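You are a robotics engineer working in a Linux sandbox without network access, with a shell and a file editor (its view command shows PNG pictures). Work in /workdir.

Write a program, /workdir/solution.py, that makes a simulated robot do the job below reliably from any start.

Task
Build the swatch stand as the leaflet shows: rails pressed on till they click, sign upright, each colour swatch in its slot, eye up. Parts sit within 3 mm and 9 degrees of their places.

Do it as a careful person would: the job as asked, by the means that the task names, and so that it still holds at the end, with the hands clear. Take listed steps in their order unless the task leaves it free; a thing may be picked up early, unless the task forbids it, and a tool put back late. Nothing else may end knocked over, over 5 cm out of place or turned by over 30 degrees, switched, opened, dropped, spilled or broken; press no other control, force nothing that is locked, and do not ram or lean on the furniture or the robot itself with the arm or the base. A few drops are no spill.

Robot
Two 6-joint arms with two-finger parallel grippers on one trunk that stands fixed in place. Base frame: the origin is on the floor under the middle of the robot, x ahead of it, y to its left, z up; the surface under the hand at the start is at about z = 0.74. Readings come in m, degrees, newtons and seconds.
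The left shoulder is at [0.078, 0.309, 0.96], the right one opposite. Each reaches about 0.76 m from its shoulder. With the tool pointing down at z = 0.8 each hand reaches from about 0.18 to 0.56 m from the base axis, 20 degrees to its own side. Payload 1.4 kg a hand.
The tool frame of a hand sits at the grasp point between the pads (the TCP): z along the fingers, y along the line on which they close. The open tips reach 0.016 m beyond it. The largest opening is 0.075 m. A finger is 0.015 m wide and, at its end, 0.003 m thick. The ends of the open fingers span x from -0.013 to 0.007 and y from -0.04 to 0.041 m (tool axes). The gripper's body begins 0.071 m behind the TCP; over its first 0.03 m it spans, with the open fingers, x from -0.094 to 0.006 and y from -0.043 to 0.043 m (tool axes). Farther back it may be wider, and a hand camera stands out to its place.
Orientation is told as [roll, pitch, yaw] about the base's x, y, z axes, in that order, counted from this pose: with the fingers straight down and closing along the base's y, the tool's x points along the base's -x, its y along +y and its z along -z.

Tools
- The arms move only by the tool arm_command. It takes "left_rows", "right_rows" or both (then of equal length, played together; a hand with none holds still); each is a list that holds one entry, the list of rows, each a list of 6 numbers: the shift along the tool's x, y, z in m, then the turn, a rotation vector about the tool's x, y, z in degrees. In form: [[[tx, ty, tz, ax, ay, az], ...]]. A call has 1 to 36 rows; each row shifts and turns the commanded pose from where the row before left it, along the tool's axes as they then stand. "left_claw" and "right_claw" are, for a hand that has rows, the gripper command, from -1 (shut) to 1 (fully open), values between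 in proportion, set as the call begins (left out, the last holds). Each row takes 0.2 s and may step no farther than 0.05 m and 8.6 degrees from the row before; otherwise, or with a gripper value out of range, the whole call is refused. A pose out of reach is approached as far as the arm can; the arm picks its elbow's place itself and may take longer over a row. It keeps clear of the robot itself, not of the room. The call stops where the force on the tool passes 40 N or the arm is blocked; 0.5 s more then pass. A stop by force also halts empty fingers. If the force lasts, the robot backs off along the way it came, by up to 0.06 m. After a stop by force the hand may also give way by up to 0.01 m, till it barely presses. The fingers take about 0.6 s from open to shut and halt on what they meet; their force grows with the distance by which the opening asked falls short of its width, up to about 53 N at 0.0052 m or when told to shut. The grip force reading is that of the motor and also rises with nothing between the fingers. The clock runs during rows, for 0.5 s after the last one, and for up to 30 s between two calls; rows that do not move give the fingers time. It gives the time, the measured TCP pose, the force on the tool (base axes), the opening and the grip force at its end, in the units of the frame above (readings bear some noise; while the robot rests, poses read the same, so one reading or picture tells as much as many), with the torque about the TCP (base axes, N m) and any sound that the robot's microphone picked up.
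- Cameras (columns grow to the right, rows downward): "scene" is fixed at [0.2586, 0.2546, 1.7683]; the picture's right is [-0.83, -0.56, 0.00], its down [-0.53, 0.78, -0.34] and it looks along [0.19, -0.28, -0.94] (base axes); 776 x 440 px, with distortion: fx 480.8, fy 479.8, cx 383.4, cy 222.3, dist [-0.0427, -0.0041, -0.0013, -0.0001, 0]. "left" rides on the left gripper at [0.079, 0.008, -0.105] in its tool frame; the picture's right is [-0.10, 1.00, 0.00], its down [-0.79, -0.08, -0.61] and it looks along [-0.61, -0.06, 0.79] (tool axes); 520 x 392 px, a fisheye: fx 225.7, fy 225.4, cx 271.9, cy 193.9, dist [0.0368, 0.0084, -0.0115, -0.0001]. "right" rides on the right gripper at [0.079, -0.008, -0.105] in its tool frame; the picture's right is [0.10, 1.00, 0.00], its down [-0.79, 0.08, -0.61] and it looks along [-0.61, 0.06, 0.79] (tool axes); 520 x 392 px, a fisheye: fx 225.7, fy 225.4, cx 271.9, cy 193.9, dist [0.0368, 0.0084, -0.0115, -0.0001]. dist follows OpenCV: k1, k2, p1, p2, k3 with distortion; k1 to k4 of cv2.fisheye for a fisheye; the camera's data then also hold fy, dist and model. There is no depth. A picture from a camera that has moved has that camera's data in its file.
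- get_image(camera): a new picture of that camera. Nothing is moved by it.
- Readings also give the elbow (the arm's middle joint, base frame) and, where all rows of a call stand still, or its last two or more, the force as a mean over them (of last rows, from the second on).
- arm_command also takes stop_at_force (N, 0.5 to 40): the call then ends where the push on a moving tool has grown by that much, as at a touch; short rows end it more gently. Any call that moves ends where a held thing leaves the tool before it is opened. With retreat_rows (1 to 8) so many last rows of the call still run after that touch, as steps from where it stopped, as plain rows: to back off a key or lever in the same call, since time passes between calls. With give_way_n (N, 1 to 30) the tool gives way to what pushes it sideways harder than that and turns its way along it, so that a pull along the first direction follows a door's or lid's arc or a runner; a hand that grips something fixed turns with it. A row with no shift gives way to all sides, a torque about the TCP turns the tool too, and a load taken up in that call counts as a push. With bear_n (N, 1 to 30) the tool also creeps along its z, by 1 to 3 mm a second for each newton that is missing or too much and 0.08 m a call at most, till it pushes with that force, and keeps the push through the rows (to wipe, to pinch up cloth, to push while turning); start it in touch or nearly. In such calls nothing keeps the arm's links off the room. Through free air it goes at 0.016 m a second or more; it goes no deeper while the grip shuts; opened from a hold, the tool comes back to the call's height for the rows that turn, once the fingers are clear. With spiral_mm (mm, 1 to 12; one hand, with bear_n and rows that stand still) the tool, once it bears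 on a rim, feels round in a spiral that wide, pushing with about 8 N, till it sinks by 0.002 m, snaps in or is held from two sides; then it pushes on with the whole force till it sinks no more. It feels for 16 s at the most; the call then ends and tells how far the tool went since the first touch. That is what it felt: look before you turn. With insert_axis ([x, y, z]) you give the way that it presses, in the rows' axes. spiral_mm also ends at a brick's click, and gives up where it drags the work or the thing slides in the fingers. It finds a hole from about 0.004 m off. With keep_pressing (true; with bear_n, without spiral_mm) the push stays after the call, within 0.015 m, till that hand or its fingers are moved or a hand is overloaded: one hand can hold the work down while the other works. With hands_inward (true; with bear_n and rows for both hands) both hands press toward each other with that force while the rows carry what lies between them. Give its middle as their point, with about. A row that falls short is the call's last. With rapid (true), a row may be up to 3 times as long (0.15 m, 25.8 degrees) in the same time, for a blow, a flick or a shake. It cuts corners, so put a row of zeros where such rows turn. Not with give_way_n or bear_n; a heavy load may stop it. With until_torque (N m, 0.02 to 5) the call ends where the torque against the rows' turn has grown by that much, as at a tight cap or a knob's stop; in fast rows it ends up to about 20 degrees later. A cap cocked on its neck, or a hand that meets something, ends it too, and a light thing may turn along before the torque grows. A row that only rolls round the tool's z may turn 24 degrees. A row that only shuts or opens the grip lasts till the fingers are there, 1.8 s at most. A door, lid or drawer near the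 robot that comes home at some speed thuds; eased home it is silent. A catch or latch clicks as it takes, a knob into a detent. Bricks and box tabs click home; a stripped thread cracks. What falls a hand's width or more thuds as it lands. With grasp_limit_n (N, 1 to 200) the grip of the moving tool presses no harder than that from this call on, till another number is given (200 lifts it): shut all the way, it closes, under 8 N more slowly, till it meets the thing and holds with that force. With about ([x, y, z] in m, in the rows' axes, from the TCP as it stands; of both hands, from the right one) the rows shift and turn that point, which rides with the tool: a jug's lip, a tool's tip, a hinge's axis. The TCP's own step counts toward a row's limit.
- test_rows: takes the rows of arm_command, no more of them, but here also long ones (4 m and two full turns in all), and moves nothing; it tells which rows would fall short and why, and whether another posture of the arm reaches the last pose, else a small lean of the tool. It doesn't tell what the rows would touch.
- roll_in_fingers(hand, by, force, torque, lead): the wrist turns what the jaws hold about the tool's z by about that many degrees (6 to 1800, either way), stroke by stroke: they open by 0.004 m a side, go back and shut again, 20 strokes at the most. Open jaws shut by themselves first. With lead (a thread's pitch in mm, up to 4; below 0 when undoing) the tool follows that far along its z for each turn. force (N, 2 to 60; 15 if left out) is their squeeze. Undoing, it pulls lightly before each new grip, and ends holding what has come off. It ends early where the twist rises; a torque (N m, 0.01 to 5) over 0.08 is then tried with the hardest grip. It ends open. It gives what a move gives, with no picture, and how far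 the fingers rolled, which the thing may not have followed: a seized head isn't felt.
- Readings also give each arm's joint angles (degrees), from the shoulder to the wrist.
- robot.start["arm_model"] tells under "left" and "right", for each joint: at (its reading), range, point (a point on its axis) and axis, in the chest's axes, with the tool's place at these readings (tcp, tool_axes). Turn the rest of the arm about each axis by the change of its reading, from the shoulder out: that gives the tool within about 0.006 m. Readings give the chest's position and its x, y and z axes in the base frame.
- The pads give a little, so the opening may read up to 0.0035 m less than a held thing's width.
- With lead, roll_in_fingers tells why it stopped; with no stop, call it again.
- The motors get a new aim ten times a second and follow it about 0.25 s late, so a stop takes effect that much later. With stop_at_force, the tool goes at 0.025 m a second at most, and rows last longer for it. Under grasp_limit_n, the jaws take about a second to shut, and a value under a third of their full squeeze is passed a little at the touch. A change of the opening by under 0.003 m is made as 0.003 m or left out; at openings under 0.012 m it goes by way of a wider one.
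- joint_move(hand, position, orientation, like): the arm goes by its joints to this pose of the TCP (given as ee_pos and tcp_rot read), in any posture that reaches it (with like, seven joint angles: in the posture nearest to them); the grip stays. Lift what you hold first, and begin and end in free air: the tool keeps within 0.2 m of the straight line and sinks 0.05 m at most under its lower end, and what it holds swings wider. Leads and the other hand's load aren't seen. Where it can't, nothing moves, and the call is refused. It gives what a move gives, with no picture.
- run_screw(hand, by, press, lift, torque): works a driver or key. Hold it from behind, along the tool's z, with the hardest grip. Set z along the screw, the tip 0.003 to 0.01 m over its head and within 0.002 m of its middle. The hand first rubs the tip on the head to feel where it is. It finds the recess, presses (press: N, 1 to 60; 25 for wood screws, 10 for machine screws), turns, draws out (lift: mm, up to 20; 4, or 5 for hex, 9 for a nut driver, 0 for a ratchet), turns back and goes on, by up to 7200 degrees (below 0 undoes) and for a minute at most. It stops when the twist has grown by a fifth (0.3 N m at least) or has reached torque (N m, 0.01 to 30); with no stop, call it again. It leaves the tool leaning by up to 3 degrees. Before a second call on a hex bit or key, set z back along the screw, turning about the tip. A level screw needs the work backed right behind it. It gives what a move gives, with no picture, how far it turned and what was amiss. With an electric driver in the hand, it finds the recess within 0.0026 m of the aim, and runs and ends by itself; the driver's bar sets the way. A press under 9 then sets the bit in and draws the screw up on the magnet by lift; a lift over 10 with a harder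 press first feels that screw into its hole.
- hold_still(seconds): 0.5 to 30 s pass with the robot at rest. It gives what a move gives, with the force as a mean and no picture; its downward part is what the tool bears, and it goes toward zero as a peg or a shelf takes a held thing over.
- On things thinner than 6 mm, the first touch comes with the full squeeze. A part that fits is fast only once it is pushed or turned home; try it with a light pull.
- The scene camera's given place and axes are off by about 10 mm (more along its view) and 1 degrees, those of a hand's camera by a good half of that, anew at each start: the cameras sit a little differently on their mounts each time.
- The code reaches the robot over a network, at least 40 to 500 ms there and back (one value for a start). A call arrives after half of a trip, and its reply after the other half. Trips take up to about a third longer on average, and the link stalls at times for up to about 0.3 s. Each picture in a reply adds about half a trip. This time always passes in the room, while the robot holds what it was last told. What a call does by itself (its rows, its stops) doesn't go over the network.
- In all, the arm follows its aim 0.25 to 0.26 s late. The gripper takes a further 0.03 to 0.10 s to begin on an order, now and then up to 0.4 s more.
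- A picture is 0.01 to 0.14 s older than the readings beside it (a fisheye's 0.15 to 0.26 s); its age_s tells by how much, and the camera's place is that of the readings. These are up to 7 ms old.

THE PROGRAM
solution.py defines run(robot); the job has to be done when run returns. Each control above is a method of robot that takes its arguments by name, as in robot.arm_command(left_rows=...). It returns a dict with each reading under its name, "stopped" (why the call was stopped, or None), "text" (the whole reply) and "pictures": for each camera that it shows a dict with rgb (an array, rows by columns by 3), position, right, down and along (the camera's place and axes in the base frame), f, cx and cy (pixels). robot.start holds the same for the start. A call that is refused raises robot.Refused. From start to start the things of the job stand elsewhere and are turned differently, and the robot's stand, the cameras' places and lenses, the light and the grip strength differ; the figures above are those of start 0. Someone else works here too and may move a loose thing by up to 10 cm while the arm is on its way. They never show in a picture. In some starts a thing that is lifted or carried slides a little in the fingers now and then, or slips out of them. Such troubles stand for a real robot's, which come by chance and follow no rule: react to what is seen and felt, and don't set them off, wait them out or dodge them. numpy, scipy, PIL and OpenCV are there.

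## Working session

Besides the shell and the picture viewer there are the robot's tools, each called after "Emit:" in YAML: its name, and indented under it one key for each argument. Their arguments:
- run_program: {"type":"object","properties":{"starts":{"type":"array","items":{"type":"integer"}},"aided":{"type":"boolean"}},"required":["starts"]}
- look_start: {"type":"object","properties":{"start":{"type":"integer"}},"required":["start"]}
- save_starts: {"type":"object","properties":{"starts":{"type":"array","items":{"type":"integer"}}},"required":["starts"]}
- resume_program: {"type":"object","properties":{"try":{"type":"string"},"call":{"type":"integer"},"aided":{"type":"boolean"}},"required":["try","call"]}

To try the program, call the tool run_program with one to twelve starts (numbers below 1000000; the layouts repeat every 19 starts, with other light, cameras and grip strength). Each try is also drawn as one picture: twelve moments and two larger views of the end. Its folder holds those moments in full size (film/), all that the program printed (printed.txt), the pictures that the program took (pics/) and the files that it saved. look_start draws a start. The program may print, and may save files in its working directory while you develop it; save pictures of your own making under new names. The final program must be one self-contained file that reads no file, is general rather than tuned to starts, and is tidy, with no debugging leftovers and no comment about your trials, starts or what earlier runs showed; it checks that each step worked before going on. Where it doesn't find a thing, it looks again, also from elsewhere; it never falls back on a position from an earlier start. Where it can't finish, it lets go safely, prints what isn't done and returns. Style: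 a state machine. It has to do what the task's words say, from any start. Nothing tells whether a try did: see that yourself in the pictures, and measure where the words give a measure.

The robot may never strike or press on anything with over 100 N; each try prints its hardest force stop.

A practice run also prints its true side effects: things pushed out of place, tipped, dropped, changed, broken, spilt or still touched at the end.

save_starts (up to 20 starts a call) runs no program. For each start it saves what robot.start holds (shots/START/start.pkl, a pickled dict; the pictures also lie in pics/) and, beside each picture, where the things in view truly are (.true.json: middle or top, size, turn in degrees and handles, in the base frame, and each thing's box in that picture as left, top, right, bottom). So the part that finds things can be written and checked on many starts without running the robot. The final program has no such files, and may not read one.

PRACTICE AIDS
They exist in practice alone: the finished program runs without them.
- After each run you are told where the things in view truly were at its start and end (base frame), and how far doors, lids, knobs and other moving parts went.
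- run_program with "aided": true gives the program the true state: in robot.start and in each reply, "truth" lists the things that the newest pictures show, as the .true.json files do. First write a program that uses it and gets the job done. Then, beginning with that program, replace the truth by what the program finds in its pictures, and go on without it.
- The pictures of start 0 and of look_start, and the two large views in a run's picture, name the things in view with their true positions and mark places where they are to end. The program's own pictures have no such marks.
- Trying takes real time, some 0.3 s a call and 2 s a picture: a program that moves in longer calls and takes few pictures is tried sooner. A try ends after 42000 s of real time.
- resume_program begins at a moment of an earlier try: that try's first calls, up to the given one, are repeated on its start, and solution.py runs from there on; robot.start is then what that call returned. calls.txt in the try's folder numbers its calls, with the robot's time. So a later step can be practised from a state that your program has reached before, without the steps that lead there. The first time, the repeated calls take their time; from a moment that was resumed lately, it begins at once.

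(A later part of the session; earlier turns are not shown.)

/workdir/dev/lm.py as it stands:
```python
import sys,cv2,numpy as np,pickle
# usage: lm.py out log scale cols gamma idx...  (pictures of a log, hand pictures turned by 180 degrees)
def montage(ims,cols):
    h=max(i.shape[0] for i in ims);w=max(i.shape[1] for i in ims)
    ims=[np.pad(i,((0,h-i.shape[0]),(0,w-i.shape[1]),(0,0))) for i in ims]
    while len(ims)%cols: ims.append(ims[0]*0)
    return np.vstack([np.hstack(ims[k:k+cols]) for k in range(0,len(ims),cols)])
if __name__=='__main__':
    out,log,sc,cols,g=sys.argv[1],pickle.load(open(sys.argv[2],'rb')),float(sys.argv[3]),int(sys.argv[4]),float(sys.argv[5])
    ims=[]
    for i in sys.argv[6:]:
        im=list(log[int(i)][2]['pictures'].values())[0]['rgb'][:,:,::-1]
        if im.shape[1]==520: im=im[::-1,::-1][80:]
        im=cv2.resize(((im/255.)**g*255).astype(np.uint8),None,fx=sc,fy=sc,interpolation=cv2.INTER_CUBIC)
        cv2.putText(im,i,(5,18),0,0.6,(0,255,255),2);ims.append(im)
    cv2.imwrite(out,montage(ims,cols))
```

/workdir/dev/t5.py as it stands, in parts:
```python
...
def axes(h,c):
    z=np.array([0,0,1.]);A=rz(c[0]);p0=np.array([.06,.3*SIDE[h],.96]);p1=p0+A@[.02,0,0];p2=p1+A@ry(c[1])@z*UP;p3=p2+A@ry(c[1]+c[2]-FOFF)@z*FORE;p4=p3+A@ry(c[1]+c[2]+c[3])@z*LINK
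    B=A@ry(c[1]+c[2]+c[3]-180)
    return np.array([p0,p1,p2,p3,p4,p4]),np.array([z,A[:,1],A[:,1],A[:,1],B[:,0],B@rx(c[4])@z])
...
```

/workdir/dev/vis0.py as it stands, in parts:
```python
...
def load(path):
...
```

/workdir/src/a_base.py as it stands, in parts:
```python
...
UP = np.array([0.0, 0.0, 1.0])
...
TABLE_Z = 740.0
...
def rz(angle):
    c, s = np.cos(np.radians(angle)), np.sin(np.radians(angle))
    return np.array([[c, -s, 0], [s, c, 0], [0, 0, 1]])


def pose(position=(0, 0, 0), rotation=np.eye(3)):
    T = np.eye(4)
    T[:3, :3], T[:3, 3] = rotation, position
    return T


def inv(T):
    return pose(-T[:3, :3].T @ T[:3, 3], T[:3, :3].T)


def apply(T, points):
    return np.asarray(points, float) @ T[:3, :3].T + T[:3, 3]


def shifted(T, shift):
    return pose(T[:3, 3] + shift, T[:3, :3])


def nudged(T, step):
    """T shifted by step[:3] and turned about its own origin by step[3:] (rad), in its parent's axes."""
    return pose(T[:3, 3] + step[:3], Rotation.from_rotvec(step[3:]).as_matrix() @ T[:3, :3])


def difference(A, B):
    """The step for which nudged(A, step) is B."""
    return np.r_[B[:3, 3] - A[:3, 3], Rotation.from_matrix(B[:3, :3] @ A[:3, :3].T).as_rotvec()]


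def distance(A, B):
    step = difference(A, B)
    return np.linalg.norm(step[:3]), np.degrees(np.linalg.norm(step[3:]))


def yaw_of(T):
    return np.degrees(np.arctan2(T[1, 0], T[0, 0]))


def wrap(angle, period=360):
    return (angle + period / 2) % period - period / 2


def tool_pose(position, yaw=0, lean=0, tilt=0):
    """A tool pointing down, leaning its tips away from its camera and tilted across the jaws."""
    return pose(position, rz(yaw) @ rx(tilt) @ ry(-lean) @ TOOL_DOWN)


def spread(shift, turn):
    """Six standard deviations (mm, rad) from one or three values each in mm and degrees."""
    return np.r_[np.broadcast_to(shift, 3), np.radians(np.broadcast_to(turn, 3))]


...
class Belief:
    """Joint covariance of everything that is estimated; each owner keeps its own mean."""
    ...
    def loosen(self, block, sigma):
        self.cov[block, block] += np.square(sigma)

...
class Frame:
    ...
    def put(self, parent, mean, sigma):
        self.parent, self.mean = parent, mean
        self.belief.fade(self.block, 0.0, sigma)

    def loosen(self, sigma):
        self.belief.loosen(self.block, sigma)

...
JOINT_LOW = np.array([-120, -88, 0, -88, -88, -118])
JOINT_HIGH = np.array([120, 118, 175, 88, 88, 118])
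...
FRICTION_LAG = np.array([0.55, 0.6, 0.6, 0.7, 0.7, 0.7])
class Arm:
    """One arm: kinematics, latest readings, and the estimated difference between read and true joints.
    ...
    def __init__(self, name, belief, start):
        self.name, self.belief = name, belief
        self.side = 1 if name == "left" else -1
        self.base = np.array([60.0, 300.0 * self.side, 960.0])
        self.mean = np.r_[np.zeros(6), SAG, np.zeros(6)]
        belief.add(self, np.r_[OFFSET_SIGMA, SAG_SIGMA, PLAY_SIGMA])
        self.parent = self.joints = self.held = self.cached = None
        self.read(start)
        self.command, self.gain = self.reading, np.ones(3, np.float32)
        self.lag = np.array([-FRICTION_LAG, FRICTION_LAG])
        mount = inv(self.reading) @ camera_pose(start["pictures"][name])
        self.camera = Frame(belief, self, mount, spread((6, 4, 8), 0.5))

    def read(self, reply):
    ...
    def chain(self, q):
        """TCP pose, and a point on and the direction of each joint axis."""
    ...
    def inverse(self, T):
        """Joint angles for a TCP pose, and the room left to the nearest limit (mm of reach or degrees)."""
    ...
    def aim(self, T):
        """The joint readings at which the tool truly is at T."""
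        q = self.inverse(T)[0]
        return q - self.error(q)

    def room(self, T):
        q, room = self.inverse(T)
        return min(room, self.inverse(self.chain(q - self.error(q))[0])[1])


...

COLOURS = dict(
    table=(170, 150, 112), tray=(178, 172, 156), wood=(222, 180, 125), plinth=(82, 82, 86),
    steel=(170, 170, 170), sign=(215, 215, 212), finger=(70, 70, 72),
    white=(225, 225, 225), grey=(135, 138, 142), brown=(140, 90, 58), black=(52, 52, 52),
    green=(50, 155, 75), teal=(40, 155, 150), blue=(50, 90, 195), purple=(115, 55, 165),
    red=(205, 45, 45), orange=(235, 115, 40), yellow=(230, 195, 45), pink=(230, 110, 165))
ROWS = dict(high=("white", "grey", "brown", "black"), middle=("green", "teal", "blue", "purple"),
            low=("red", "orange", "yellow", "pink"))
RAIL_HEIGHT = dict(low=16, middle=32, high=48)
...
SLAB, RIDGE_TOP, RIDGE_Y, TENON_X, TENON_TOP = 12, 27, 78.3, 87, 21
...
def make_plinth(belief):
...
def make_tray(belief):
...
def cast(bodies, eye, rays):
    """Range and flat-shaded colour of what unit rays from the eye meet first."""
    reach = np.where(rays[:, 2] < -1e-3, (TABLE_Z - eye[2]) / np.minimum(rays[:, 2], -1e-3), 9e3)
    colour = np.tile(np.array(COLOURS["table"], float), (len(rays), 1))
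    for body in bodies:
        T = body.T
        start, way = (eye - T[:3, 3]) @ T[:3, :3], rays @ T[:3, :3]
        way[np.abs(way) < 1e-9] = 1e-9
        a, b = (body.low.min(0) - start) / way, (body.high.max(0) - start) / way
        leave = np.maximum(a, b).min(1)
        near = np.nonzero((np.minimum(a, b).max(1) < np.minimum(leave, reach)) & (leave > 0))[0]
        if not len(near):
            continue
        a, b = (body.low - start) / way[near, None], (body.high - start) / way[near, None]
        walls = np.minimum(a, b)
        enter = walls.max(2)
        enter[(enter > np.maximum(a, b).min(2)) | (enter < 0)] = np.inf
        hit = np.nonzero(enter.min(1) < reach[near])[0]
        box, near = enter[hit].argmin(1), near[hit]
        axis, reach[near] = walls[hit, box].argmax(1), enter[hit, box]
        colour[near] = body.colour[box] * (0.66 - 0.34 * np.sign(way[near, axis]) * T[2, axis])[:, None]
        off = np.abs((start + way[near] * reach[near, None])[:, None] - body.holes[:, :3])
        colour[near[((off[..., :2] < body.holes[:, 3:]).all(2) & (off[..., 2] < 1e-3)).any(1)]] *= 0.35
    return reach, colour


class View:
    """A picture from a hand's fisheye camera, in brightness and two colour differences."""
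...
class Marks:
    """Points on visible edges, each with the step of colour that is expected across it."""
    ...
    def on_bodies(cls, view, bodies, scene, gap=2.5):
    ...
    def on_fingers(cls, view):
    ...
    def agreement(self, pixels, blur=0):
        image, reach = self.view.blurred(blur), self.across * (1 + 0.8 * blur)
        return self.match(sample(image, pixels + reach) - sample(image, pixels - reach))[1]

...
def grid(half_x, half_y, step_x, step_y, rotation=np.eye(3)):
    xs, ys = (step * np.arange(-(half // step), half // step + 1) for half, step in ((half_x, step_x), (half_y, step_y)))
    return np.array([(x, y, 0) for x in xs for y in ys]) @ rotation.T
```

View /workdir/v/a.png

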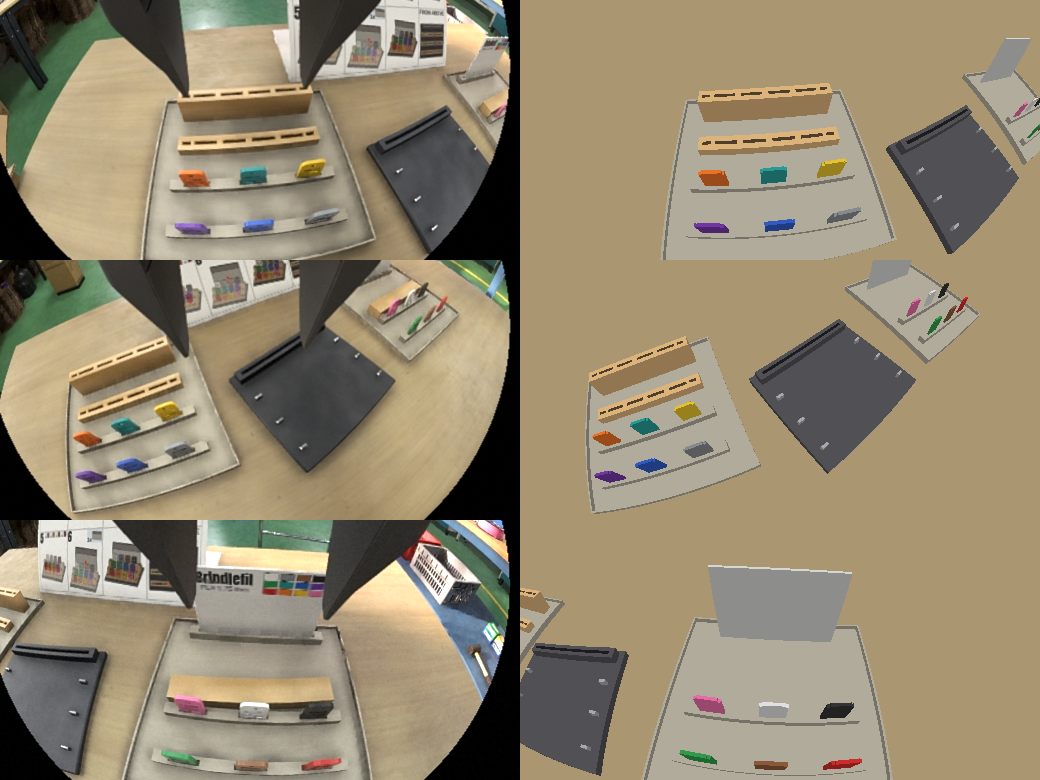

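```bash
cd /workdir/src; python3 - <<'E'
s=open('a_base.py').read()
i=s.index('COLOURS = dict(');j=s.index('ROWS = dict(')
s=s[:i]+'''COLOURS = dict(
    table=(174, 155, 120), tray=(172, 165, 146), wood=(218, 184, 132), plinth=(80, 80, 82),
    steel=(150, 150, 152), sign=(228, 228, 228), finger=(70, 70, 72),
    white=(230, 230, 230), grey=(150, 155, 160), brown=(150, 108, 80), black=(58, 57, 55),
    green=(70, 160, 95), teal=(55, 162, 160), blue=(70, 108, 205), purple=(130, 85, 185),
    red=(198, 65, 60), orange=(238, 125, 55), yellow=(232, 198, 55), pink=(225, 118, 165))
SIDE_LIGHT = np.array([0.63, 0.59, 0.54])
'''+s[j:]
s=s.replace('''        colour[near] = body.colour[box] * (0.66 - 0.34 * np.sign(way[near, axis]) * T[2, axis])[:, None]
''','''        upward = -np.sign(way[near, axis]) * T[2, axis]
        colour[near] = body.colour[box] * (SIDE_LIGHT + (1 - SIDE_LIGHT) * upward[:, None])
''').replace("any(1)]] *= 0.35","any(1)]] *= 0.42")
s=s.replace("self.lag = np.array([-FRICTION_LAG, FRICTION_LAG])","self.droop, self.friction, self.heading = np.zeros(6), FRICTION_LAG.copy(), np.zeros(6)")
s=s.replace('''    def room(self, T):''','''    def learn_lag(self, travel):
        """Splits what the joints fell short of their command into a droop and a friction part."""
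        surprise = self.inverse(self.command)[0] - self.joints - self.droop - self.heading * self.friction
        surprise *= (travel * self.heading > 0.05) | (surprise * self.heading > 0)
        self.droop += 0.55 * surprise
        self.friction = np.clip(self.friction + 0.12 * surprise * self.heading, 0.1, 1.5)

    def room(self, T):''')
open('a_base.py','w').write(s)
E
cat > b_rig.py <<'E'
from a_base import *

# ---------------------------------------------------------------- moving and looking

TIP = 15.5
STILL = [0.0] * 6


class Trouble(Exception):
    """A step did not come out as it should."""


def between(A, B, step, turn):
    """Poses on the straight way from A to B, the last one being B."""
    shift, angle = distance(A, B)
    count = int(max(1, np.ceil(shift / step), np.ceil(angle / turn)))
    return [nudged(A, difference(A, B) * k / count) for k in range(1, count + 1)]


def row_between(A, B):
    step = inv(A) @ B
    return [*map(float, step[:3, 3] / 1000), *map(float, Rotation.from_matrix(step[:3, :3]).as_rotvec(degrees=True))]


def gripper_points(opening):
    """Points on the fingers, the gripper's body and its camera, in the tool's axes."""
    points = []
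    for z in np.r_[15, 12:-61:-4]:
        rear = np.interp(-z, (-15, 24, 60), (-1.5, -38, -72))
        thick = np.interp(-z, (-15, 14, 52, 60), (2.5, 7.6, 23.4, 26))
        points += [(x, side * (opening / 2 + y), z) for x in np.linspace(rear, 7.2, int((7.2 - rear) / 4) + 2)
                   for y in (0, thick) for side in (-1, 1)]
    points += product(np.linspace(-94, 7, 9), np.linspace(-45, 45, 9), (-66,))
    points += product(np.linspace(55, 100, 4), (-25, 0, 25), (-85,))
    return np.array(points)


def clearance(points, bodies):
    """Least distance from the points to the table and to the boxes of the bodies (below 0: inside)."""
    least = points[:, 2].min() - TABLE_Z
    for body in bodies:
        local = apply(inv(body.T), points)
        local = local[(np.maximum(body.low.min(0) - local, local - body.high.max(0)) < 12).all(1), None]
        if len(local):
            out = np.maximum(body.low - local, local - body.high)
            least = min(least, (np.linalg.norm(np.maximum(out, 0), axis=2) + np.minimum(out.max(2), 0)).min())
    return least


class Rig:
    """The robot's two arms and cameras, and the parts that have been found so far."""

    def __init__(self, robot):
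        self.robot, self.belief, self.scene = robot, Belief(), []
        self.arms = [Arm(name, self.belief, robot.start) for name in ("left", "right")]
        self.reply = robot.start

    def other(self, arm):
        return self.arms[1 - self.arms.index(arm)]

    def play(self, arm, commands, opening=None, rest=1, **options):
        """Runs an arm through commanded poses. Returns whether it got to the last one."""
        if opening is not None:
            options[arm.name + "_claw"] = float(np.clip(opening / 37.5 - 1, -1, 1))
        poses = [arm.command]
        for T in commands:
            poses += between(poses[-1], T, 48, 8.4)
        rows = [row_between(A, B) for A, B in zip(poses, poses[1:])] + [STILL] * rest
        for first in range(0, len(rows), 36):
            self.reply = self.robot.arm_command(**{arm.name + "_rows": [rows[first:first + 36]]}, **options)
            for each in self.arms:
                each.read(self.reply)
            if self.reply["stopped"] or "out of reach" in self.reply["text"]:
                arm.command, arm.heading = arm.reading, np.zeros(6)
                return False
        arm.command = poses[-1]
        return True

    def move(self, arm, *targets, pace=30, free=True, **options):
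        """Takes the true tool through the targets on straight lines, leading each joint by its friction."""
        poses, commands, start = [arm.T], [], arm.joints
        for T in targets:
            poses += between(poses[-1], T, pace, pace / 5)
        joints = start
        for T in poses[1:]:
            goal = arm.aim(T)
            arm.heading = np.where(np.abs(goal - joints) > 0.04, np.sign(goal - joints), arm.heading)
            led = np.clip(goal + arm.droop + arm.heading * arm.friction, JOINT_LOW, JOINT_HIGH)
            commands.append(arm.chain(np.maximum(led, (-180, -180, 20, -180, -180, -180)))[0])
            start, joints = joints, goal
        arrived = self.play(arm, commands, **options)
        if arrived and free:
            arm.learn_lag(arm.joints - start)
        return arrived

    def settle(self, arm, T, within=1.0, tries=3):
        """Repeats a move until the readings are at its goal."""
        for _ in range(tries):
            shift, angle = distance(arm.T, T)
            if shift < within and angle < within / 2:
                return
            self.move(arm, T)

    def grip(self, arm, opening, **options):
        self.play(arm, [], opening, rest=1, **options)

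    def look(self, arm):
        return View(arm, self.robot.get_image(camera=arm.name)["pictures"][arm.name], self.scene)

    def see(self, view, body, need=0.4):
        return fit(view, [body], lambda: Marks.on_bodies(view, [body], self.scene), need) >= need
E
cat > c_job.py <<'E'
from b_rig import *

# ---------------------------------------------------------------- the job

LEAN = 20
WORK_X, WORK_YAW = 335, 180
ON_LEVEL = spread((5, 5, 0.3), (0.1, 0.1, 3))
PUSHED = spread((1.5, 1.5, 0), (0, 0, 0.6))


class Job(Rig):
    def __init__(self, robot):
        super().__init__(robot)
        self.plinth = make_plinth(self.belief)
        self.trays = {arm: make_tray(self.belief) for arm in self.arms}

    def park(self, arm):
        self.move(arm, tool_pose((330, 340 * arm.side, 930), 0, 10))

    def calibrate(self):
        for arm in self.arms:
            self.move(arm, tool_pose((310, 330 * arm.side, 900), 0, 0), opening=75)
            for opening in (75, 30):
                self.grip(arm, opening)
                view = self.look(arm)
                fit(view, [arm], lambda: Marks.on_fingers(view), 0.4)
        return self.find_trays

    def find_trays(self):
        for arm, tray in self.trays.items():
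            self.move(arm, tool_pose((430, 300 * arm.side, 970), 0, 15), opening=75)
            poses = [pose((545, 305 * arm.side, TABLE_Z), rz(yaw)) for yaw in range(-15, 16, 3)]
            if not hunt(self.look(arm), tray, [tray], poses, grid(100, 160, 5, 5), ON_LEVEL, 0.85, bonus=swatch_contrast):
                raise Trouble("tray not found")
            self.scene.append(tray)
            for spot, yaw, lean in (((-30, 0, 200), 0, 15), ((-20, 10, 150), 70, 10), ((-20, -10, 150), -70, 10)):
                self.move(arm, tool_pose(apply(tray.T, spot), yaw, lean))
                self.see(self.look(arm), tray)
            self.park(arm)
        return self.find_plinth

    def middle(self):
        return np.mean([tray.T[1, 3] for tray in self.trays.values()])

    def find_plinth(self):
        for arm in self.arms:
            self.move(arm, tool_pose((460, self.middle() + 70 * arm.side, 950), -25 * arm.side, 25))
            view = self.look(arm)
            self.see(view, self.trays[arm])
            if self.plinth not in self.scene:
                poses = [pose((470, self.middle(), TABLE_Z), rz(yaw)) for yaw in range(0, 360, 6)]
                if hunt(view, self.plinth, self.scene + [self.plinth], poses, grid(170, 130, 8, 8), ON_LEVEL, 0.55, blur=3):
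                    self.scene.append(self.plinth)
            else:
                self.see(view, self.plinth)
            self.park(arm)
        return self.draw_plinth

    def work_pose(self):
        rim = np.array([(x, y, 6) for x in np.linspace(-105, 105, 15) for y in (-92, 92)], float)
        for y in np.linspace(0, self.middle(), 12):
            T = pose((WORK_X, y, TABLE_Z), rz(WORK_YAW))
            if all(np.maximum(*(np.abs(apply(inv(tray.T) @ T, rim))[:, :2] - (127.5, 135)).T).min() > 15 for tray in self.trays.values()):
                break
        return T

    def plinth_way(self):
        start, goal = self.plinth.T, self.work_pose()
        turn = wrap(WORK_YAW - yaw_of(start))
        if abs(turn) < 15 and start[0, 3] < WORK_X + 30:
            return between(start, goal, 10, 3)
        open_place = pose((WORK_X, self.middle(), TABLE_Z), start[:3, :3])
        turned = pose(open_place[:3, 3], goal[:3, :3])
        return between(start, open_place, 10, 5) + between(open_place, turned, 10, 5) + between(turned, goal, 10, 5)

    def draw_plinth(self):
        shift, angle = distance(self.plinth.T, self.work_pose())
        if shift < 14 and angle < 7:
            return None
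        way, plans = self.plinth_way(), []
        for arm, x, yaw, lean, tilt in product(self.arms, (0, -35, 35, -70, 70), (0, 180), (LEAN, 5, 35), (0, -8, 8, -16, 16, -24, 24)):
            grasp = tool_pose((x, RIDGE_Y, SLAB + 3 + TIP + 0.25 * abs(tilt)), yaw, lean, tilt)
            room = min(arm.room(self.plinth.T @ grasp), arm.room(shifted(self.plinth.T @ grasp, 30 * UP)))
            if room < 5:
                continue
            steps = next((k for k, T in enumerate(way) if arm.room(T @ grasp) < 8 or tilt and T[0, 3] < WORK_X + 60), len(way))
            if steps:
                plans.append((min(steps, 25) + 0.3 * steps + 5 * (steps == len(way)) - abs(tilt) - abs(x) / 20 - abs(lean - LEAN) / 10 + min(room, 20) / 10, steps, arm, grasp))
        if not plans:
            raise Trouble("the plinth is out of reach")
        _, steps, arm, grasp = max(plans, key=lambda plan: plan[0])
        self.note("plan", arm.name, steps, len(way), grasp[:3, 3], grasp[:3, 2])
        back = pose((0, 0, -70))
        self.move(arm, shifted(self.plinth.T @ grasp @ back, 25 * UP), opening=40)
        for height in (25, 0):
            self.see(self.look(arm), self.plinth)
            self.move(arm, shifted(self.plinth.T @ grasp, height * UP), pace=15)
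        self.settle(arm, self.plinth.T @ grasp, 1.5, 2)
        self.see(self.look(arm), self.plinth)
        self.grip(arm, 0)
        held = inv(self.plinth.T) @ arm.T
        held[1, 3] = RIDGE_Y
        self.move(arm, *[shifted(T @ held, UP) for T in way[:steps]], pace=15, free=False)
        at = arm.T @ inv(held)
        self.plinth.put(None, pose((*at[:2, 3], TABLE_Z), rz(yaw_of(at))), ON_LEVEL)
        self.grip(arm, 40)
        self.move(arm, shifted(arm.T, 60 * UP))
        self.see(self.look(arm), self.plinth)
        self.park(arm)
        return self.draw_plinth

    def note(self, *words):
        pass

    def run(self, state=None):
        state = state or self.calibrate
        while state:
            state = self.step(state)

    def step(self, state):
        return state()
E
cat > /workdir/dev/wrap.py <<'E'
"""development wrapper: logs calls, fits and checkpoints"""
import sys,os,time,pickle,json,traceback,glob
os.environ['OMP_NUM_THREADS']=os.environ['OPENBLAS_NUM_THREADS']='1'
sys.path[:0]=['/workdir/src','/workdir/dev']
import a_base,b_rig,c_job
from c_job import *
cv2.setNumThreads(1)
np.set_printoptions(precision=1,suppress=True,linewidth=220)
N=[0];LAST=[None];JOB=[None];IM={}
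def say(*a):
    with open('say.txt','a') as f: print(*[round(float(x),2) if isinstance(x,(float,np.floating)) else x for x in a],file=f)
class Proxy:
    def __init__(s,robot): s.robot=robot;s.start=robot.start;s.Refused=robot.Refused
    def __getattr__(s,name):
        def f(**kw):
            r=getattr(s.robot,name)(**kw);N[0]+=1;LAST[0]=r
            rec={k:v for k,v in r.items() if k!='pictures'}
            if 'pictures' in r and r['pictures']:
                rec['pictures']={c:{**p,'rgb':cv2.imencode('.jpg',p['rgb'],[1,97,cv2.IMWRITE_JPEG_SAMPLING_FACTOR,cv2.IMWRITE_JPEG_SAMPLING_FACTOR_444])[1]} for c,p in r['pictures'].items()}
            with open('calls.pk','ab') as g: pickle.dump((N[0],name,kw,rec),g)
            return r
        return f
def overlay(view,marks,tag,q):
    n=getattr(view,'n',N[0])
    with open('marks.pk','ab') as g: pickle.dump((n,tag,q,marks.pixels.astype(np.float32),marks.agreement(marks.pixels).astype(np.float16) if len(marks) else []),g)
_fit=a_base.fit;_hunt=a_base.hunt;depth=[0]
def fit(view,frames,mk,need):
    rel=[inv(view.arm.T)@f.T for f in frames];R=view.arm.T[:3,:3]
    q=_fit(view,frames,mk,need)
    if not depth[0]:
        for f,A in zip(frames,rel):
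            d=difference(A,inv(view.arm.T)@f.T);m=mk();say('   see',getattr(view,'n',N[0]),f.name,q,'OK' if q>=need else 'FAIL',len(m),'d',R@d[:3],np.degrees(R@d[3:]))
        overlay(view,m,frames[0].name,q)
    return q
def hunt(view,body,scene,*a,**k):
    depth[0]+=1
    try: q=_hunt(view,body,scene,*a,**k)
    finally: depth[0]-=1
    say('   hunt',N[0],body.name,q,body.T[:3,3],yaw_of(body.T))
    if q: overlay(view,Marks.on_bodies(view,[body],scene),body.name,q)
    return q
for m in(a_base,b_rig,c_job): m.fit=fit;m.hunt=hunt
class Dev(Job):
    def note(s,*a): say('  #',*a)
    def look(s,arm):
        v=super().look(arm);v.n=N[0];s.truth=LAST[0].get('truth');return v
    def play(s,arm,commands,opening=None,rest=1,**o):
        s.q0=arm.joints;ok=super().play(arm,commands,opening,rest,**o);r=s.reply
        ex=[l for l in r['text'].split('\n') if l.strip() and not any(l.startswith(k) for k in('time_s','left_','right_','chest','left joints','right joints'))]
        if not getattr(s,'inmove',0) or ex or not ok: say('  ',N[0],arm.name[0],'play',o or '',arm.T[:3,3],'F',r[arm.name+'_force'],'op',arm.opening,r['stopped'] or '',ex or '')
        return ok
    def move(s,arm,*T,**o):
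        s.inmove=1;dr,fr=arm.droop.copy(),arm.friction.copy()
        for t in T:
            if arm.room(t)<0: say('   !! unreachable',t[:3,3],arm.inverse(t))
        ok=super().move(arm,*T,**o);s.inmove=0;d=difference(T[-1],arm.T)
        with open('moves.pk','ab') as g: pickle.dump(dict(n=N[0],h=arm.name,q0=s.q0,q=arm.joints,goal=arm.aim(T[-1]),cmd=arm.inverse(arm.command)[0],head=arm.heading,droop=dr,fr=fr,ok=ok,o=o,held=bool(arm.held),mean=arm.mean),g)
        say('  ',N[0],arm.name[0],'to',T[-1][:3,3],'err',d[:3],np.degrees(d[3:]),'F',np.round(s.reply[arm.name+'_force']),'op',arm.opening)
        return ok
    def step(s,state):
        rb=s.robot;s.robot=None;rp=s.reply;s.reply={k:v for k,v in rp.items() if k!='pictures'}
        pickle.dump((s,state.__name__),open(f'ck_{N[0]:04d}_{state.__name__}.pk','wb'));s.robot=rb
        say('==',N[0],state.__name__,'t',s.reply['time_s'],'cpu',time.process_time())
        return super().step(state)
def resume(robot):
    """the checkpoint whose clock matches robot.start, if any"""
    if not os.path.exists('/workdir/dev/resume.txt'): return None
    for f in open('/workdir/dev/resume.txt').read().split():
        for g in glob.glob('/workdir/runs/'+f):
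            s,name=pickle.load(open(g,'rb'))
            if robot.start.get('time_s',1)>0:
                N[0]=int(os.path.basename(g).split('_')[1]);return s,name
def run(robot,cls=Dev,first=None):
    p=Proxy(robot);got=resume(robot)
    if got: s,name=got;s.__class__=cls;s.robot=p;state=getattr(s,first or name)
    else: s=cls(p);state=None
    try: s.run(state)
    except Exception: say(traceback.format_exc());print(traceback.format_exc()[-400:])
    for a in s.arms: say(a.name,'off',np.degrees(a.mean[:6]),'sag',np.degrees(a.mean[6:12]),'fr',a.friction,'mount',a.camera.mean[:3,3])
    say('end',N[0],'t',s.reply['time_s'],'cpu',time.process_time(),'plinth',s.plinth.T[:3,3],yaw_of(s.plinth.T))
E
cat > /workdir/solution.py <<'E'
import sys;sys.path.insert(0,'/workdir/dev')
from wrap import run
E
cat > /workdir/dev/pv.py <<'E'
"""pv.py run scale cols idx... : logged pictures with fit marks, turned by 180 degrees -> v/a.png ; idx may be n, n:x0,y0,x1,y1 ; -n = no marks"""
import sys,pickle,cv2,numpy as np,glob,os
from lm import montage
def recs(p):
    out=[]
    if os.path.exists(p):
      with open(p,'rb') as f:
        while 1:
            try: out.append(pickle.load(f))
            except EOFError: break
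    return out
def folder(r): return sorted(glob.glob(f'/workdir/runs/{r}'))[-1]
def pics(d):
    return {n:{c:{**p,'rgb':p['rgb']} for c,p in r['pictures'].items()} for n,_,_,r in recs(d+'/calls.pk') if 'pictures' in r}
if __name__=='__main__':
    sc,cols=float(sys.argv[2]),int(sys.argv[3]);ims=[];crop=(40,20,480,280);d=None
    for a in [sys.argv[1]]+sys.argv[4:]:
        if 'start' in a: d=folder(a);P=pics(d);M=recs(d+'/marks.pk');continue
        if ',' in a: crop=tuple(map(int,a.split(',')));continue
        n=abs(int(a));p=list(P[n].values())[0];im=cv2.imdecode(p['rgb'],1)[:,:,::-1]
        im=cv2.resize(((im/255.)**.85*255).astype(np.uint8),None,fx=sc,fy=sc,interpolation=cv2.INTER_CUBIC);t=str(n)
        for k,tag,q,px,ag in M:
            if k==n and a[0]!='-':
                t+=f' {tag[:8]} {q:.2f}'
                for u,g in zip(px,ag): cv2.circle(im,tuple(((u+.5)*sc*16-8).astype(int)),int(6+3*sc),(0,255,0) if g>.4 else (0,0,255),-1,cv2.LINE_AA,4)
        x0,y0,x1,y1=[int(c*sc) for c in crop];im=np.ascontiguousarray(im[y0:y1,x0:x1][::-1,::-1]);cv2.putText(im,t,(5,16),0,.5,(0,255,255),1);ims.append(im)
    cv2.imwrite('/workdir/v/a.png',montage(ims,cols))
E
cd /workdir/dev; python3 -c "import wrap"
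```

```text
(no output)
```

Emit:
run_program:
  starts: [0,4,7,12]

```text
start 0: the program ran to its end; ended at 81 s after 47 calls; force stops 0; side effects: none; picture: runs/006_start0/film.png
truly, at the start (base frame, m): swatch stand plinth middle [0.468, 0.013, 0.753], turned -165.0 degrees; colour swatch middle [0.435, -0.375, 0.769], turned -90.0 degrees; colour swatch middle [0.504, 0.371, 0.769], turned -93.0 degrees; colour swatch middle [0.496, 0.232, 0.769], turned -93.0 degrees; colour swatch middle [0.495, -0.235, 0.769], turned -90.0 degrees; colour swatch middle [0.435, -0.235, 0.769], turned -90.0 degrees; colour swatch middle [0.5, 0.302, 0.769], turned -93.0 degrees; colour swatch middle [0.44, 0.305, 0.769], turned -93.0 degrees; colour swatch middle [0.444, 0.375, 0.769], turned -93.0 degrees; colour swatch middle [0.495, -0.305, 0.769], turned -90.0 degrees; colour swatch middle [0.437, 0.235, 0.769], turned -93.0 degrees; colour swatch middle [0.435, -0.305, 0.769], turned -90.0 degrees; colour swatch middle [0.495, -0.375, 0.769], turned -90.0 degrees; header sign middle [0.62, -0.305, 0.808], turned -90.0 degrees; low rail middle [0.56, 0.298, 0.752], turned -93.0 degrees; middle rail middle [0.555, -0.305, 0.76], turned -90.0 degrees
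truly, at the end (base frame, m): swatch stand plinth middle [0.328, 0.0, 0.753], turned -179.0 degrees; colour swatch middle [0.435, -0.375, 0.769], turned -90.0 degrees; colour swatch middle [0.504, 0.371, 0.769], turned -93.0 degrees; colour swatch middle [0.496, 0.232, 0.769], turned -93.0 degrees; colour swatch middle [0.495, -0.235, 0.769], turned -90.0 degrees; colour swatch middle [0.435, -0.235, 0.769], turned -90.0 degrees; colour swatch middle [0.5, 0.302, 0.769], turned -93.0 degrees; colour swatch middle [0.44, 0.305, 0.769], turned -93.0 degrees; colour swatch middle [0.444, 0.375, 0.769], turned -93.0 degrees; colour swatch middle [0.495, -0.305, 0.769], turned -90.0 degrees; colour swatch middle [0.437, 0.235, 0.769], turned -93.0 degrees; colour swatch middle [0.435, -0.305, 0.769], turned -90.0 degrees; colour swatch middle [0.495, -0.375, 0.769], turned -90.0 degrees; header sign middle [0.62, -0.305, 0.808], turned -90.0 degrees; low rail middle [0.56, 0.298, 0.752], turned -93.0 degrees; middle rail middle [0.555, -0.305, 0.76], turned -90.0 degrees

start 4: the program ran to its end; ended at 175 s after 89 calls; force stops 0; side effects: none; picture: runs/006_start4/film.png
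truly, at the start (base frame, m): swatch stand plinth middle [0.569, 0.092, 0.753], turned 69.0 degrees; colour swatch middle [0.485, -0.275, 0.769], turned -90.0 degrees; colour swatch middle [0.562, 0.453, 0.769], turned -90.0 degrees; colour swatch middle [0.563, 0.313, 0.769], turned -90.0 degrees; colour swatch middle [0.545, -0.135, 0.769], turned -90.0 degrees; colour swatch middle [0.485, -0.135, 0.769], turned -90.0 degrees; colour swatch middle [0.563, 0.383, 0.769], turned -90.0 degrees; colour swatch middle [0.503, 0.382, 0.769], turned -90.0 degrees; colour swatch middle [0.502, 0.452, 0.769], turned -90.0 degrees; colour swatch middle [0.545, -0.205, 0.769], turned -90.0 degrees; colour swatch middle [0.503, 0.312, 0.769], turned -90.0 degrees; colour swatch middle [0.485, -0.205, 0.769], turned -90.0 degrees; colour swatch middle [0.545, -0.275, 0.769], turned -90.0 degrees; header sign middle [0.67, -0.205, 0.808], turned -90.0 degrees; low rail middle [0.623, 0.383, 0.752], turned -90.0 degrees; middle rail middle [0.615, -0.215, 0.755], turned 77.0 degrees
truly, at the end (base frame, m): swatch stand plinth middle [0.336, 0.053, 0.753], turned -178.0 degrees; colour swatch middle [0.485, -0.275, 0.769], turned -90.0 degrees; colour swatch middle [0.562, 0.453, 0.769], turned -90.0 degrees; colour swatch middle [0.563, 0.313, 0.769], turned -90.0 degrees; colour swatch middle [0.545, -0.135, 0.769], turned -90.0 degrees; colour swatch middle [0.485, -0.135, 0.769], turned -90.0 degrees; colour swatch middle [0.563, 0.383, 0.769], turned -90.0 degrees; colour swatch middle [0.503, 0.382, 0.769], turned -90.0 degrees; colour swatch middle [0.502, 0.452, 0.769], turned -90.0 degrees; colour swatch middle [0.545, -0.205, 0.769], turned -90.0 degrees; colour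 swatch middle [0.503, 0.312, 0.769], turned -90.0 degrees; colour swatch middle [0.485, -0.205, 0.769], turned -90.0 degrees; colour swatch middle [0.545, -0.275, 0.769], turned -90.0 degrees; header sign middle [0.67, -0.205, 0.808], turned -90.0 degrees; low rail middle [0.623, 0.383, 0.752], turned -90.0 degrees; middle rail middle [0.615, -0.215, 0.755], turned 77.0 degrees

start 7: the program ran to its end; ended at 102 s after 62 calls; force stops 0; side effects: none; picture: runs/006_start7/film.png
truly, at the start (base frame, m): swatch stand plinth middle [0.542, 0.029, 0.753], turned -104.0 degrees; colour swatch middle [0.485, -0.325, 0.769], turned -90.0 degrees; colour swatch middle [0.545, 0.405, 0.769], turned -87.0 degrees; colour swatch middle [0.553, 0.265, 0.769], turned -87.0 degrees; colour swatch middle [0.545, -0.185, 0.769], turned -90.0 degrees; colour swatch middle [0.485, -0.185, 0.769], turned -90.0 degrees; colour swatch middle [0.549, 0.335, 0.769], turned -87.0 degrees; colour swatch middle [0.489, 0.331, 0.769], turned -87.0 degrees; colour swatch middle [0.485, 0.401, 0.769], turned -87.0 degrees; colour swatch middle [0.545, -0.255, 0.769], turned -90.0 degrees; colour swatch middle [0.494, 0.261, 0.769], turned -87.0 degrees; colour swatch middle [0.485, -0.255, 0.769], turned -90.0 degrees; colour swatch middle [0.545, -0.325, 0.769], turned -90.0 degrees; header sign middle [0.67, -0.255, 0.808], turned -90.0 degrees; low rail middle [0.609, 0.339, 0.752], turned -87.0 degrees; middle rail middle [0.605, -0.255, 0.76], turned -90.0 degrees
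truly, at the end (base frame, m): swatch stand plinth middle [0.493, 0.025, 0.753], turned -111.0 degrees; colour swatch middle [0.485, -0.325, 0.769], turned -90.0 degrees; colour swatch middle [0.545, 0.405, 0.769], turned -87.0 degrees; colour swatch middle [0.553, 0.265, 0.769], turned -87.0 degrees; colour swatch middle [0.545, -0.185, 0.769], turned -90.0 degrees; colour swatch middle [0.485, -0.185, 0.769], turned -90.0 degrees; colour swatch middle [0.549, 0.335, 0.769], turned -87.0 degrees; colour swatch middle [0.489, 0.331, 0.769], turned -87.0 degrees; colour swatch middle [0.485, 0.401, 0.769], turned -87.0 degrees; colour swatch middle [0.545, -0.255, 0.769], turned -90.0 degrees; colour swatch middle [0.494, 0.261, 0.769], turned -87.0 degrees; colour swatch middle [0.485, -0.255, 0.769], turned -90.0 degrees; colour swatch middle [0.545, -0.325, 0.769], turned -90.0 degrees; header sign middle [0.67, -0.255, 0.808], turned -90.0 degrees; low rail middle [0.609, 0.339, 0.752], turned -87.0 degrees; middle rail middle [0.605, -0.255, 0.76], turned -90.0 degrees

start 12: the program ran to its end; ended at 140 s after 89 calls; force stops 0; side effects: none; picture: runs/006_start12/film.png
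truly, at the start (base frame, m): swatch stand plinth middle [0.521, -0.056, 0.753], turned -30.0 degrees; colour swatch middle [0.485, -0.425, 0.769], turned -90.0 degrees; colour swatch middle [0.545, 0.325, 0.769], turned -90.0 degrees; colour swatch middle [0.545, 0.185, 0.769], turned -90.0 degrees; colour swatch middle [0.545, -0.285, 0.769], turned -90.0 degrees; colour swatch middle [0.485, -0.285, 0.769], turned -90.0 degrees; colour swatch middle [0.545, 0.255, 0.769], turned -90.0 degrees; colour swatch middle [0.485, 0.255, 0.769], turned -90.0 degrees; colour swatch middle [0.485, 0.325, 0.769], turned -90.0 degrees; colour swatch middle [0.545, -0.355, 0.769], turned -90.0 degrees; colour swatch middle [0.485, 0.185, 0.769], turned -90.0 degrees; colour swatch middle [0.485, -0.355, 0.769], turned -90.0 degrees; colour swatch middle [0.545, -0.425, 0.769], turned -90.0 degrees; header sign middle [0.67, -0.355, 0.808], turned -90.0 degrees; low rail middle [0.605, 0.255, 0.752], turned -90.0 degrees; middle rail middle [0.613, -0.364, 0.755], turned 73.0 degrees
truly, at the end (base frame, m): swatch stand plinth middle [0.348, -0.011, 0.753], turned -179.0 degrees; colour swatch middle [0.485, -0.425, 0.769], turned -90.0 degrees; colour swatch middle [0.545, 0.325, 0.769], turned -90.0 degrees; colour swatch middle [0.545, 0.185, 0.769], turned -90.0 degrees; colour swatch middle [0.545, -0.285, 0.769], turned -90.0 degrees; colour swatch middle [0.485, -0.285, 0.769], turned -90.0 degrees; colour swatch middle [0.545, 0.255, 0.769], turned -90.0 degrees; colour swatch middle [0.485, 0.255, 0.769], turned -90.0 degrees; colour swatch middle [0.485, 0.325, 0.769], turned -90.0 degrees; colour swatch middle [0.545, -0.355, 0.769], turned -90.0 degrees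; colour swatch middle [0.485, 0.185, 0.769], turned -90.0 degrees; colour swatch middle [0.485, -0.355, 0.769], turned -90.0 degrees; colour swatch middle [0.545, -0.425, 0.769], turned -90.0 degrees; header sign middle [0.67, -0.355, 0.808], turned -90.0 degrees; low rail middle [0.605, 0.255, 0.752], turned -90.0 degrees; middle rail middle [0.613, -0.364, 0.755], turned 73.0 degrees
```

```bash
cd /workdir; cut -c1-190 runs/006_start7/say.txt | sed -n '/find_plinth/,$p' | head -70; tail -qn3 runs/006_start{0,4,12}/say.txt
```

```text
== 28 find_plinth t 43.0 cpu 2.68
   29 l to [460.   90.5 950. ] err [-1.3 -0.8  0.1] [ 0.3  0.  -0.6] F [-2.  1. -1.] op 74.9
   see 30 tray 0.67 OK 139 d [-6.5 -2.9 -3.7] [-0.7  0.3 -0.1]
   hunt 30 plinth 0.92 [527.5   4.2 739.7] -105.68
   31 l to [330. 340. 930.] err [ 0.8 -2.5 -2.9] [-0.6 -0.1  0.1] F [ 1. -2.  0.] op 74.9
   32 r to [460.  -47.7 950. ] err [ 0.1  4.2 -0.1] [-0.1 -0.2  0.6] F [-3. -4.  0.] op 74.9
   see 33 tray 0.62 OK 140 d [-2.2  0.7 -1.5] [ 0.3  0.1 -0.1]
   see 33 plinth 0.62 OK 403 d [20.5  1.6 -2.2] [-0.1  0.   0.8]
   34 r to [ 330. -340.  930.] err [-2.7 -1.3 -0.6] [ 0.2 -0.3 -0.3] F [ 2.  0. -0.] op 74.9
== 34 draw_plinth t 56.3 cpu 4.03
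  # plan right 14 41 [35.  78.3 32.5] [-0.6  0.1 -0.8]
   35 r to [590.2 -73.2 853.5] err [ 0.1  1.5 -1.8] [0.4 0.  0.4] F [-5. -2.  1.] op 40.0
   see 36 plinth 0.86 OK 368 d [ 1.3 11.7  2.5] [ 0.4 -0.3  0.1]
   37 r to [607.8 -34.2 796.7] err [-1.7  7.1  1.4] [ 0.3  0.2 -0.2] F [-3. -3.  0.] op 40.0
   see 38 plinth 0.81 OK 335 d [0.5 6.8 3.2] [ 0.3 -0.4 -0.2]
   39 r to [608.1 -33.4 771.8] err [2.5 3.9 0.7] [ 0.3 -0.8  0.3] F [-5. -2.  1.] op 40.0
   40 r to [608.1 -33.4 771.8] err [ 2.4 -0.4  0.7] [ 0.3 -0.5 -0.1] F [ 4.  2. -1.] op 40.0
   41 r to [608.1 -33.4 771.8] err [-2.5  1.1  1.4] [-0.   0.1  0.2] F [-0. -1. -1.] op 40.0
   see 42 plinth 0.79 OK 295 d [0.8 2.8 2.7] [ 0.4 -0.2 -0. ]
   43 r play  [606.4 -34.6 772.1] F [5.2, 1.6, 0.1] op 18.2  
   44 r play  [503.5 -26.1 770.9] F [-0.4, -0.2, 0.2] op 0.0 stopped in row 12 (right hand): the held thing left the tool; the commanded pose is now the measured one ['stopped in row 12 (rig
   44 r to [470.5 -26.2 773.4] err [33.   0.1 -2.5] [-0.9 -1.1 -0.8] F [-0. -0.  0.] op 0.0
   45 r play  [509.5 -26.5 773.8] F [1.2, -0.7, -0.5] op 40.0  
   46 r to [509.5 -26.5 833.8] err [ 0.5 -0.9 -0.1] [-0.2  0.5 -0. ] F [-0. -0. -0.] op 40.0
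   see 47 plinth 0.29 FAIL 378 d [0. 0. 0.] [0. 0. 0.]
   48 r to [ 330. -340.  930.] err [-0.8 -3.3 -0.4] [-0.  -0.1 -0.5] F [-2.  2. -4.] op 40.0
== 48 draw_plinth t 76.4 cpu 4.59
  # plan right 31 31 [ 0.  78.3 30.5] [-0.3  0.  -0.9]
   49 r to [507.3 -13.9 861.3] err [-2.   2.5  0.6] [0.2 0.3 0.3] F [-4. -2.  0.] op 40.0
   see 50 plinth 0.29 FAIL 404 d [0. 0. 0.] [0. 0. 0.]
   51 r to [513.3   9.3 795.5] err [-0.   2.8  0.8] [ 0.4 -0.3  0.2] F [-0. -0.  1.] op 40.0
   see 52 plinth 0.1 FAIL 318 d [0. 0. 0.] [0. 0. 0.]
   53 r to [513.3   9.3 770.5] err [-1.3 -1.   0.1] [-0.1 -0.  -0.4] F [-12.  -8.   1.] op 40.0
   54 r to [513.3   9.3 770.5] err [-1.  -0.1  0.3] [-0.1  0.3 -0.1] F [-3. -3. -0.] op 40.0
   see 55 plinth 0.05 FAIL 302 d [0. 0. 0.] [0. 0. 0.]
   56 r play  [511.    9.8 770.8] F [1.8, 1.4, 1.8] op 0.0  
   58 r to [334.9 -78.3 771.8] err [ 1.   1.9 -0.5] [-0.3 -0.1  0. ] F [ 1.  2. -2.] op 0.0
   59 r play  [336.3 -76.9 771.3] F [0.1, 1.8, -0.3] op 40.0  
   60 r to [336.3 -76.9 831.3] err [ 2.6  1.1 -0.6] [-0.2  0.3  0.1] F [ 0.  1. -0.] op 40.0
   see 61 plinth 0.01 FAIL 328 d [0. 0. 0.] [0. 0. 0.]
   62 r to [ 330. -340.  930.] err [ 0.3 -0.  -1.2] [-0.2  0.2  0.2] F [-7.  0. -4.] op 40.0
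== 62 draw_plinth t 102.1 cpu 5.35
left off [-0.2  1.  -1.8  2.3 -2.  -1.3] sag [0.  1.  0.5 2.  2.1 0. ] fr [0.3 0.3 0.1 0.6 0.4 0.5] mount [  84.     9.8 -113.2]
right off [-1.  -1.1  0.2 -0.5  1.5  0. ] sag [ 0.   1.5  3.2  9.9  0.  -0.3] fr [0.1 0.4 0.1 0.1 0.3 0.3] mount [  75.3   -2.4 -101.9]
end 62 t 102.1 cpu 5.36 plinth [336.1   1.7 740. ] -179.99
left off [-0.9 -0.6 -0.2 -1.5  1.6  2. ] sag [ 0.   1.5  1.2  3.1  1.8 -0. ] fr [0.3 0.5 0.5 0.7 0.4 0.2] mount [  76.3    9.3 -105.5]
right off [-0.4 -0.1 -0.3 -0.3 -0.5  0.8] sag [0.  0.8 0.9 2.7 1.1 0. ] fr [0.1 0.3 0.4 0.5 0.3 0.2] mount [  79.7  -11.1 -109.9]
end 47 t 80.7 cpu 4.74 plinth [329.8  -1.3 740.2] -179.06
left off [-1.6  1.4 -1.6  1.   0.2 -0.4] sag [ 0.  -0.2  0.9  1.6  5.8  0. ] fr [0.2 0.3 0.1 0.1 0.2 0.2] mount [  83.1    6.5 -108. ]
right off [ 0.1  0.  -0.5  0.2 -0.9 -0. ] sag [0.  0.7 0.8 2.9 0.4 0. ] fr [0.3 0.4 0.2 0.6 0.3 0.3] mount [  82.1  -10.  -108.3]
end 89 t 174.3 cpu 6.72 plinth [327.   42.7 740.2] -179.26
left off [-3.2  1.4 -1.3  1.2  4.2 -1.7] sag [ 0.  -0.3 -0.8  4.6  3.   0.2] fr [0.2 0.5 0.1 0.4 0.3 0.2] mount [  76.4    8.8 -109.2]
right off [-1.1  1.3 -0.4  1.1  2.9 -0.3] sag [ 0.  -1.2 -0.5  2.   0.4  0. ] fr [0.2 0.4 0.4 0.4 0.2 0.3] mount [  75.1   -9.3 -101.3]
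end 89 t 140.2 cpu 6.32 plinth [336.2 -18.4 740.2] 179.44
```

```bash
cd /workdir; cat > solution.py <<'E'
import sys;sys.path.insert(0,'/workdir/dev')
import wrap
from wrap import *
class X(Dev):
    def find_trays(s):
        for arm,tray in s.trays.items():
            s.move(arm, tool_pose((430, 300 * arm.side, 970), 0, 15), opening=75)
            poses = [pose((545, 305 * arm.side, TABLE_Z), rz(yaw)) for yaw in range(-15, 16, 3)]
            hunt(s.look(arm), tray, [tray], poses, grid(100, 160, 5, 5), ON_LEVEL, 0.85, bonus=swatch_contrast)
            s.scene.append(tray)
            s.move(arm,tool_pose(apply(tray.T,(-40,0,115)),10,12));s.see(s.look(arm),tray)
            q=arm.inverse(arm.command)[0];out=[];t=np.arange(40)
            for k in t:
                d=np.array([1 if (k+ph)%per<per/2 else -1 for ph,per in((4,16),(2,14),(7,16),(3,18),(12,16),(1,18))])*np.array([.25,.25,.3,.4,.4,.4])
                q=q+d;s.play(arm,[arm.chain(q)[0]],rest=1);arm.belief.loosen(arm.block[12:],np.radians([.3]*6))
                v=s.look(arm);ok=s.see(v,tray);out.append((q,arm.joints,inv(tray.T)@arm.T,ok))
            pickle.dump((out,tray.T),open(arm.name+'.pk','wb'))
            s.park(arm)
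def run(robot): wrap.run(robot,X)
E
```

```text
(no output)
```

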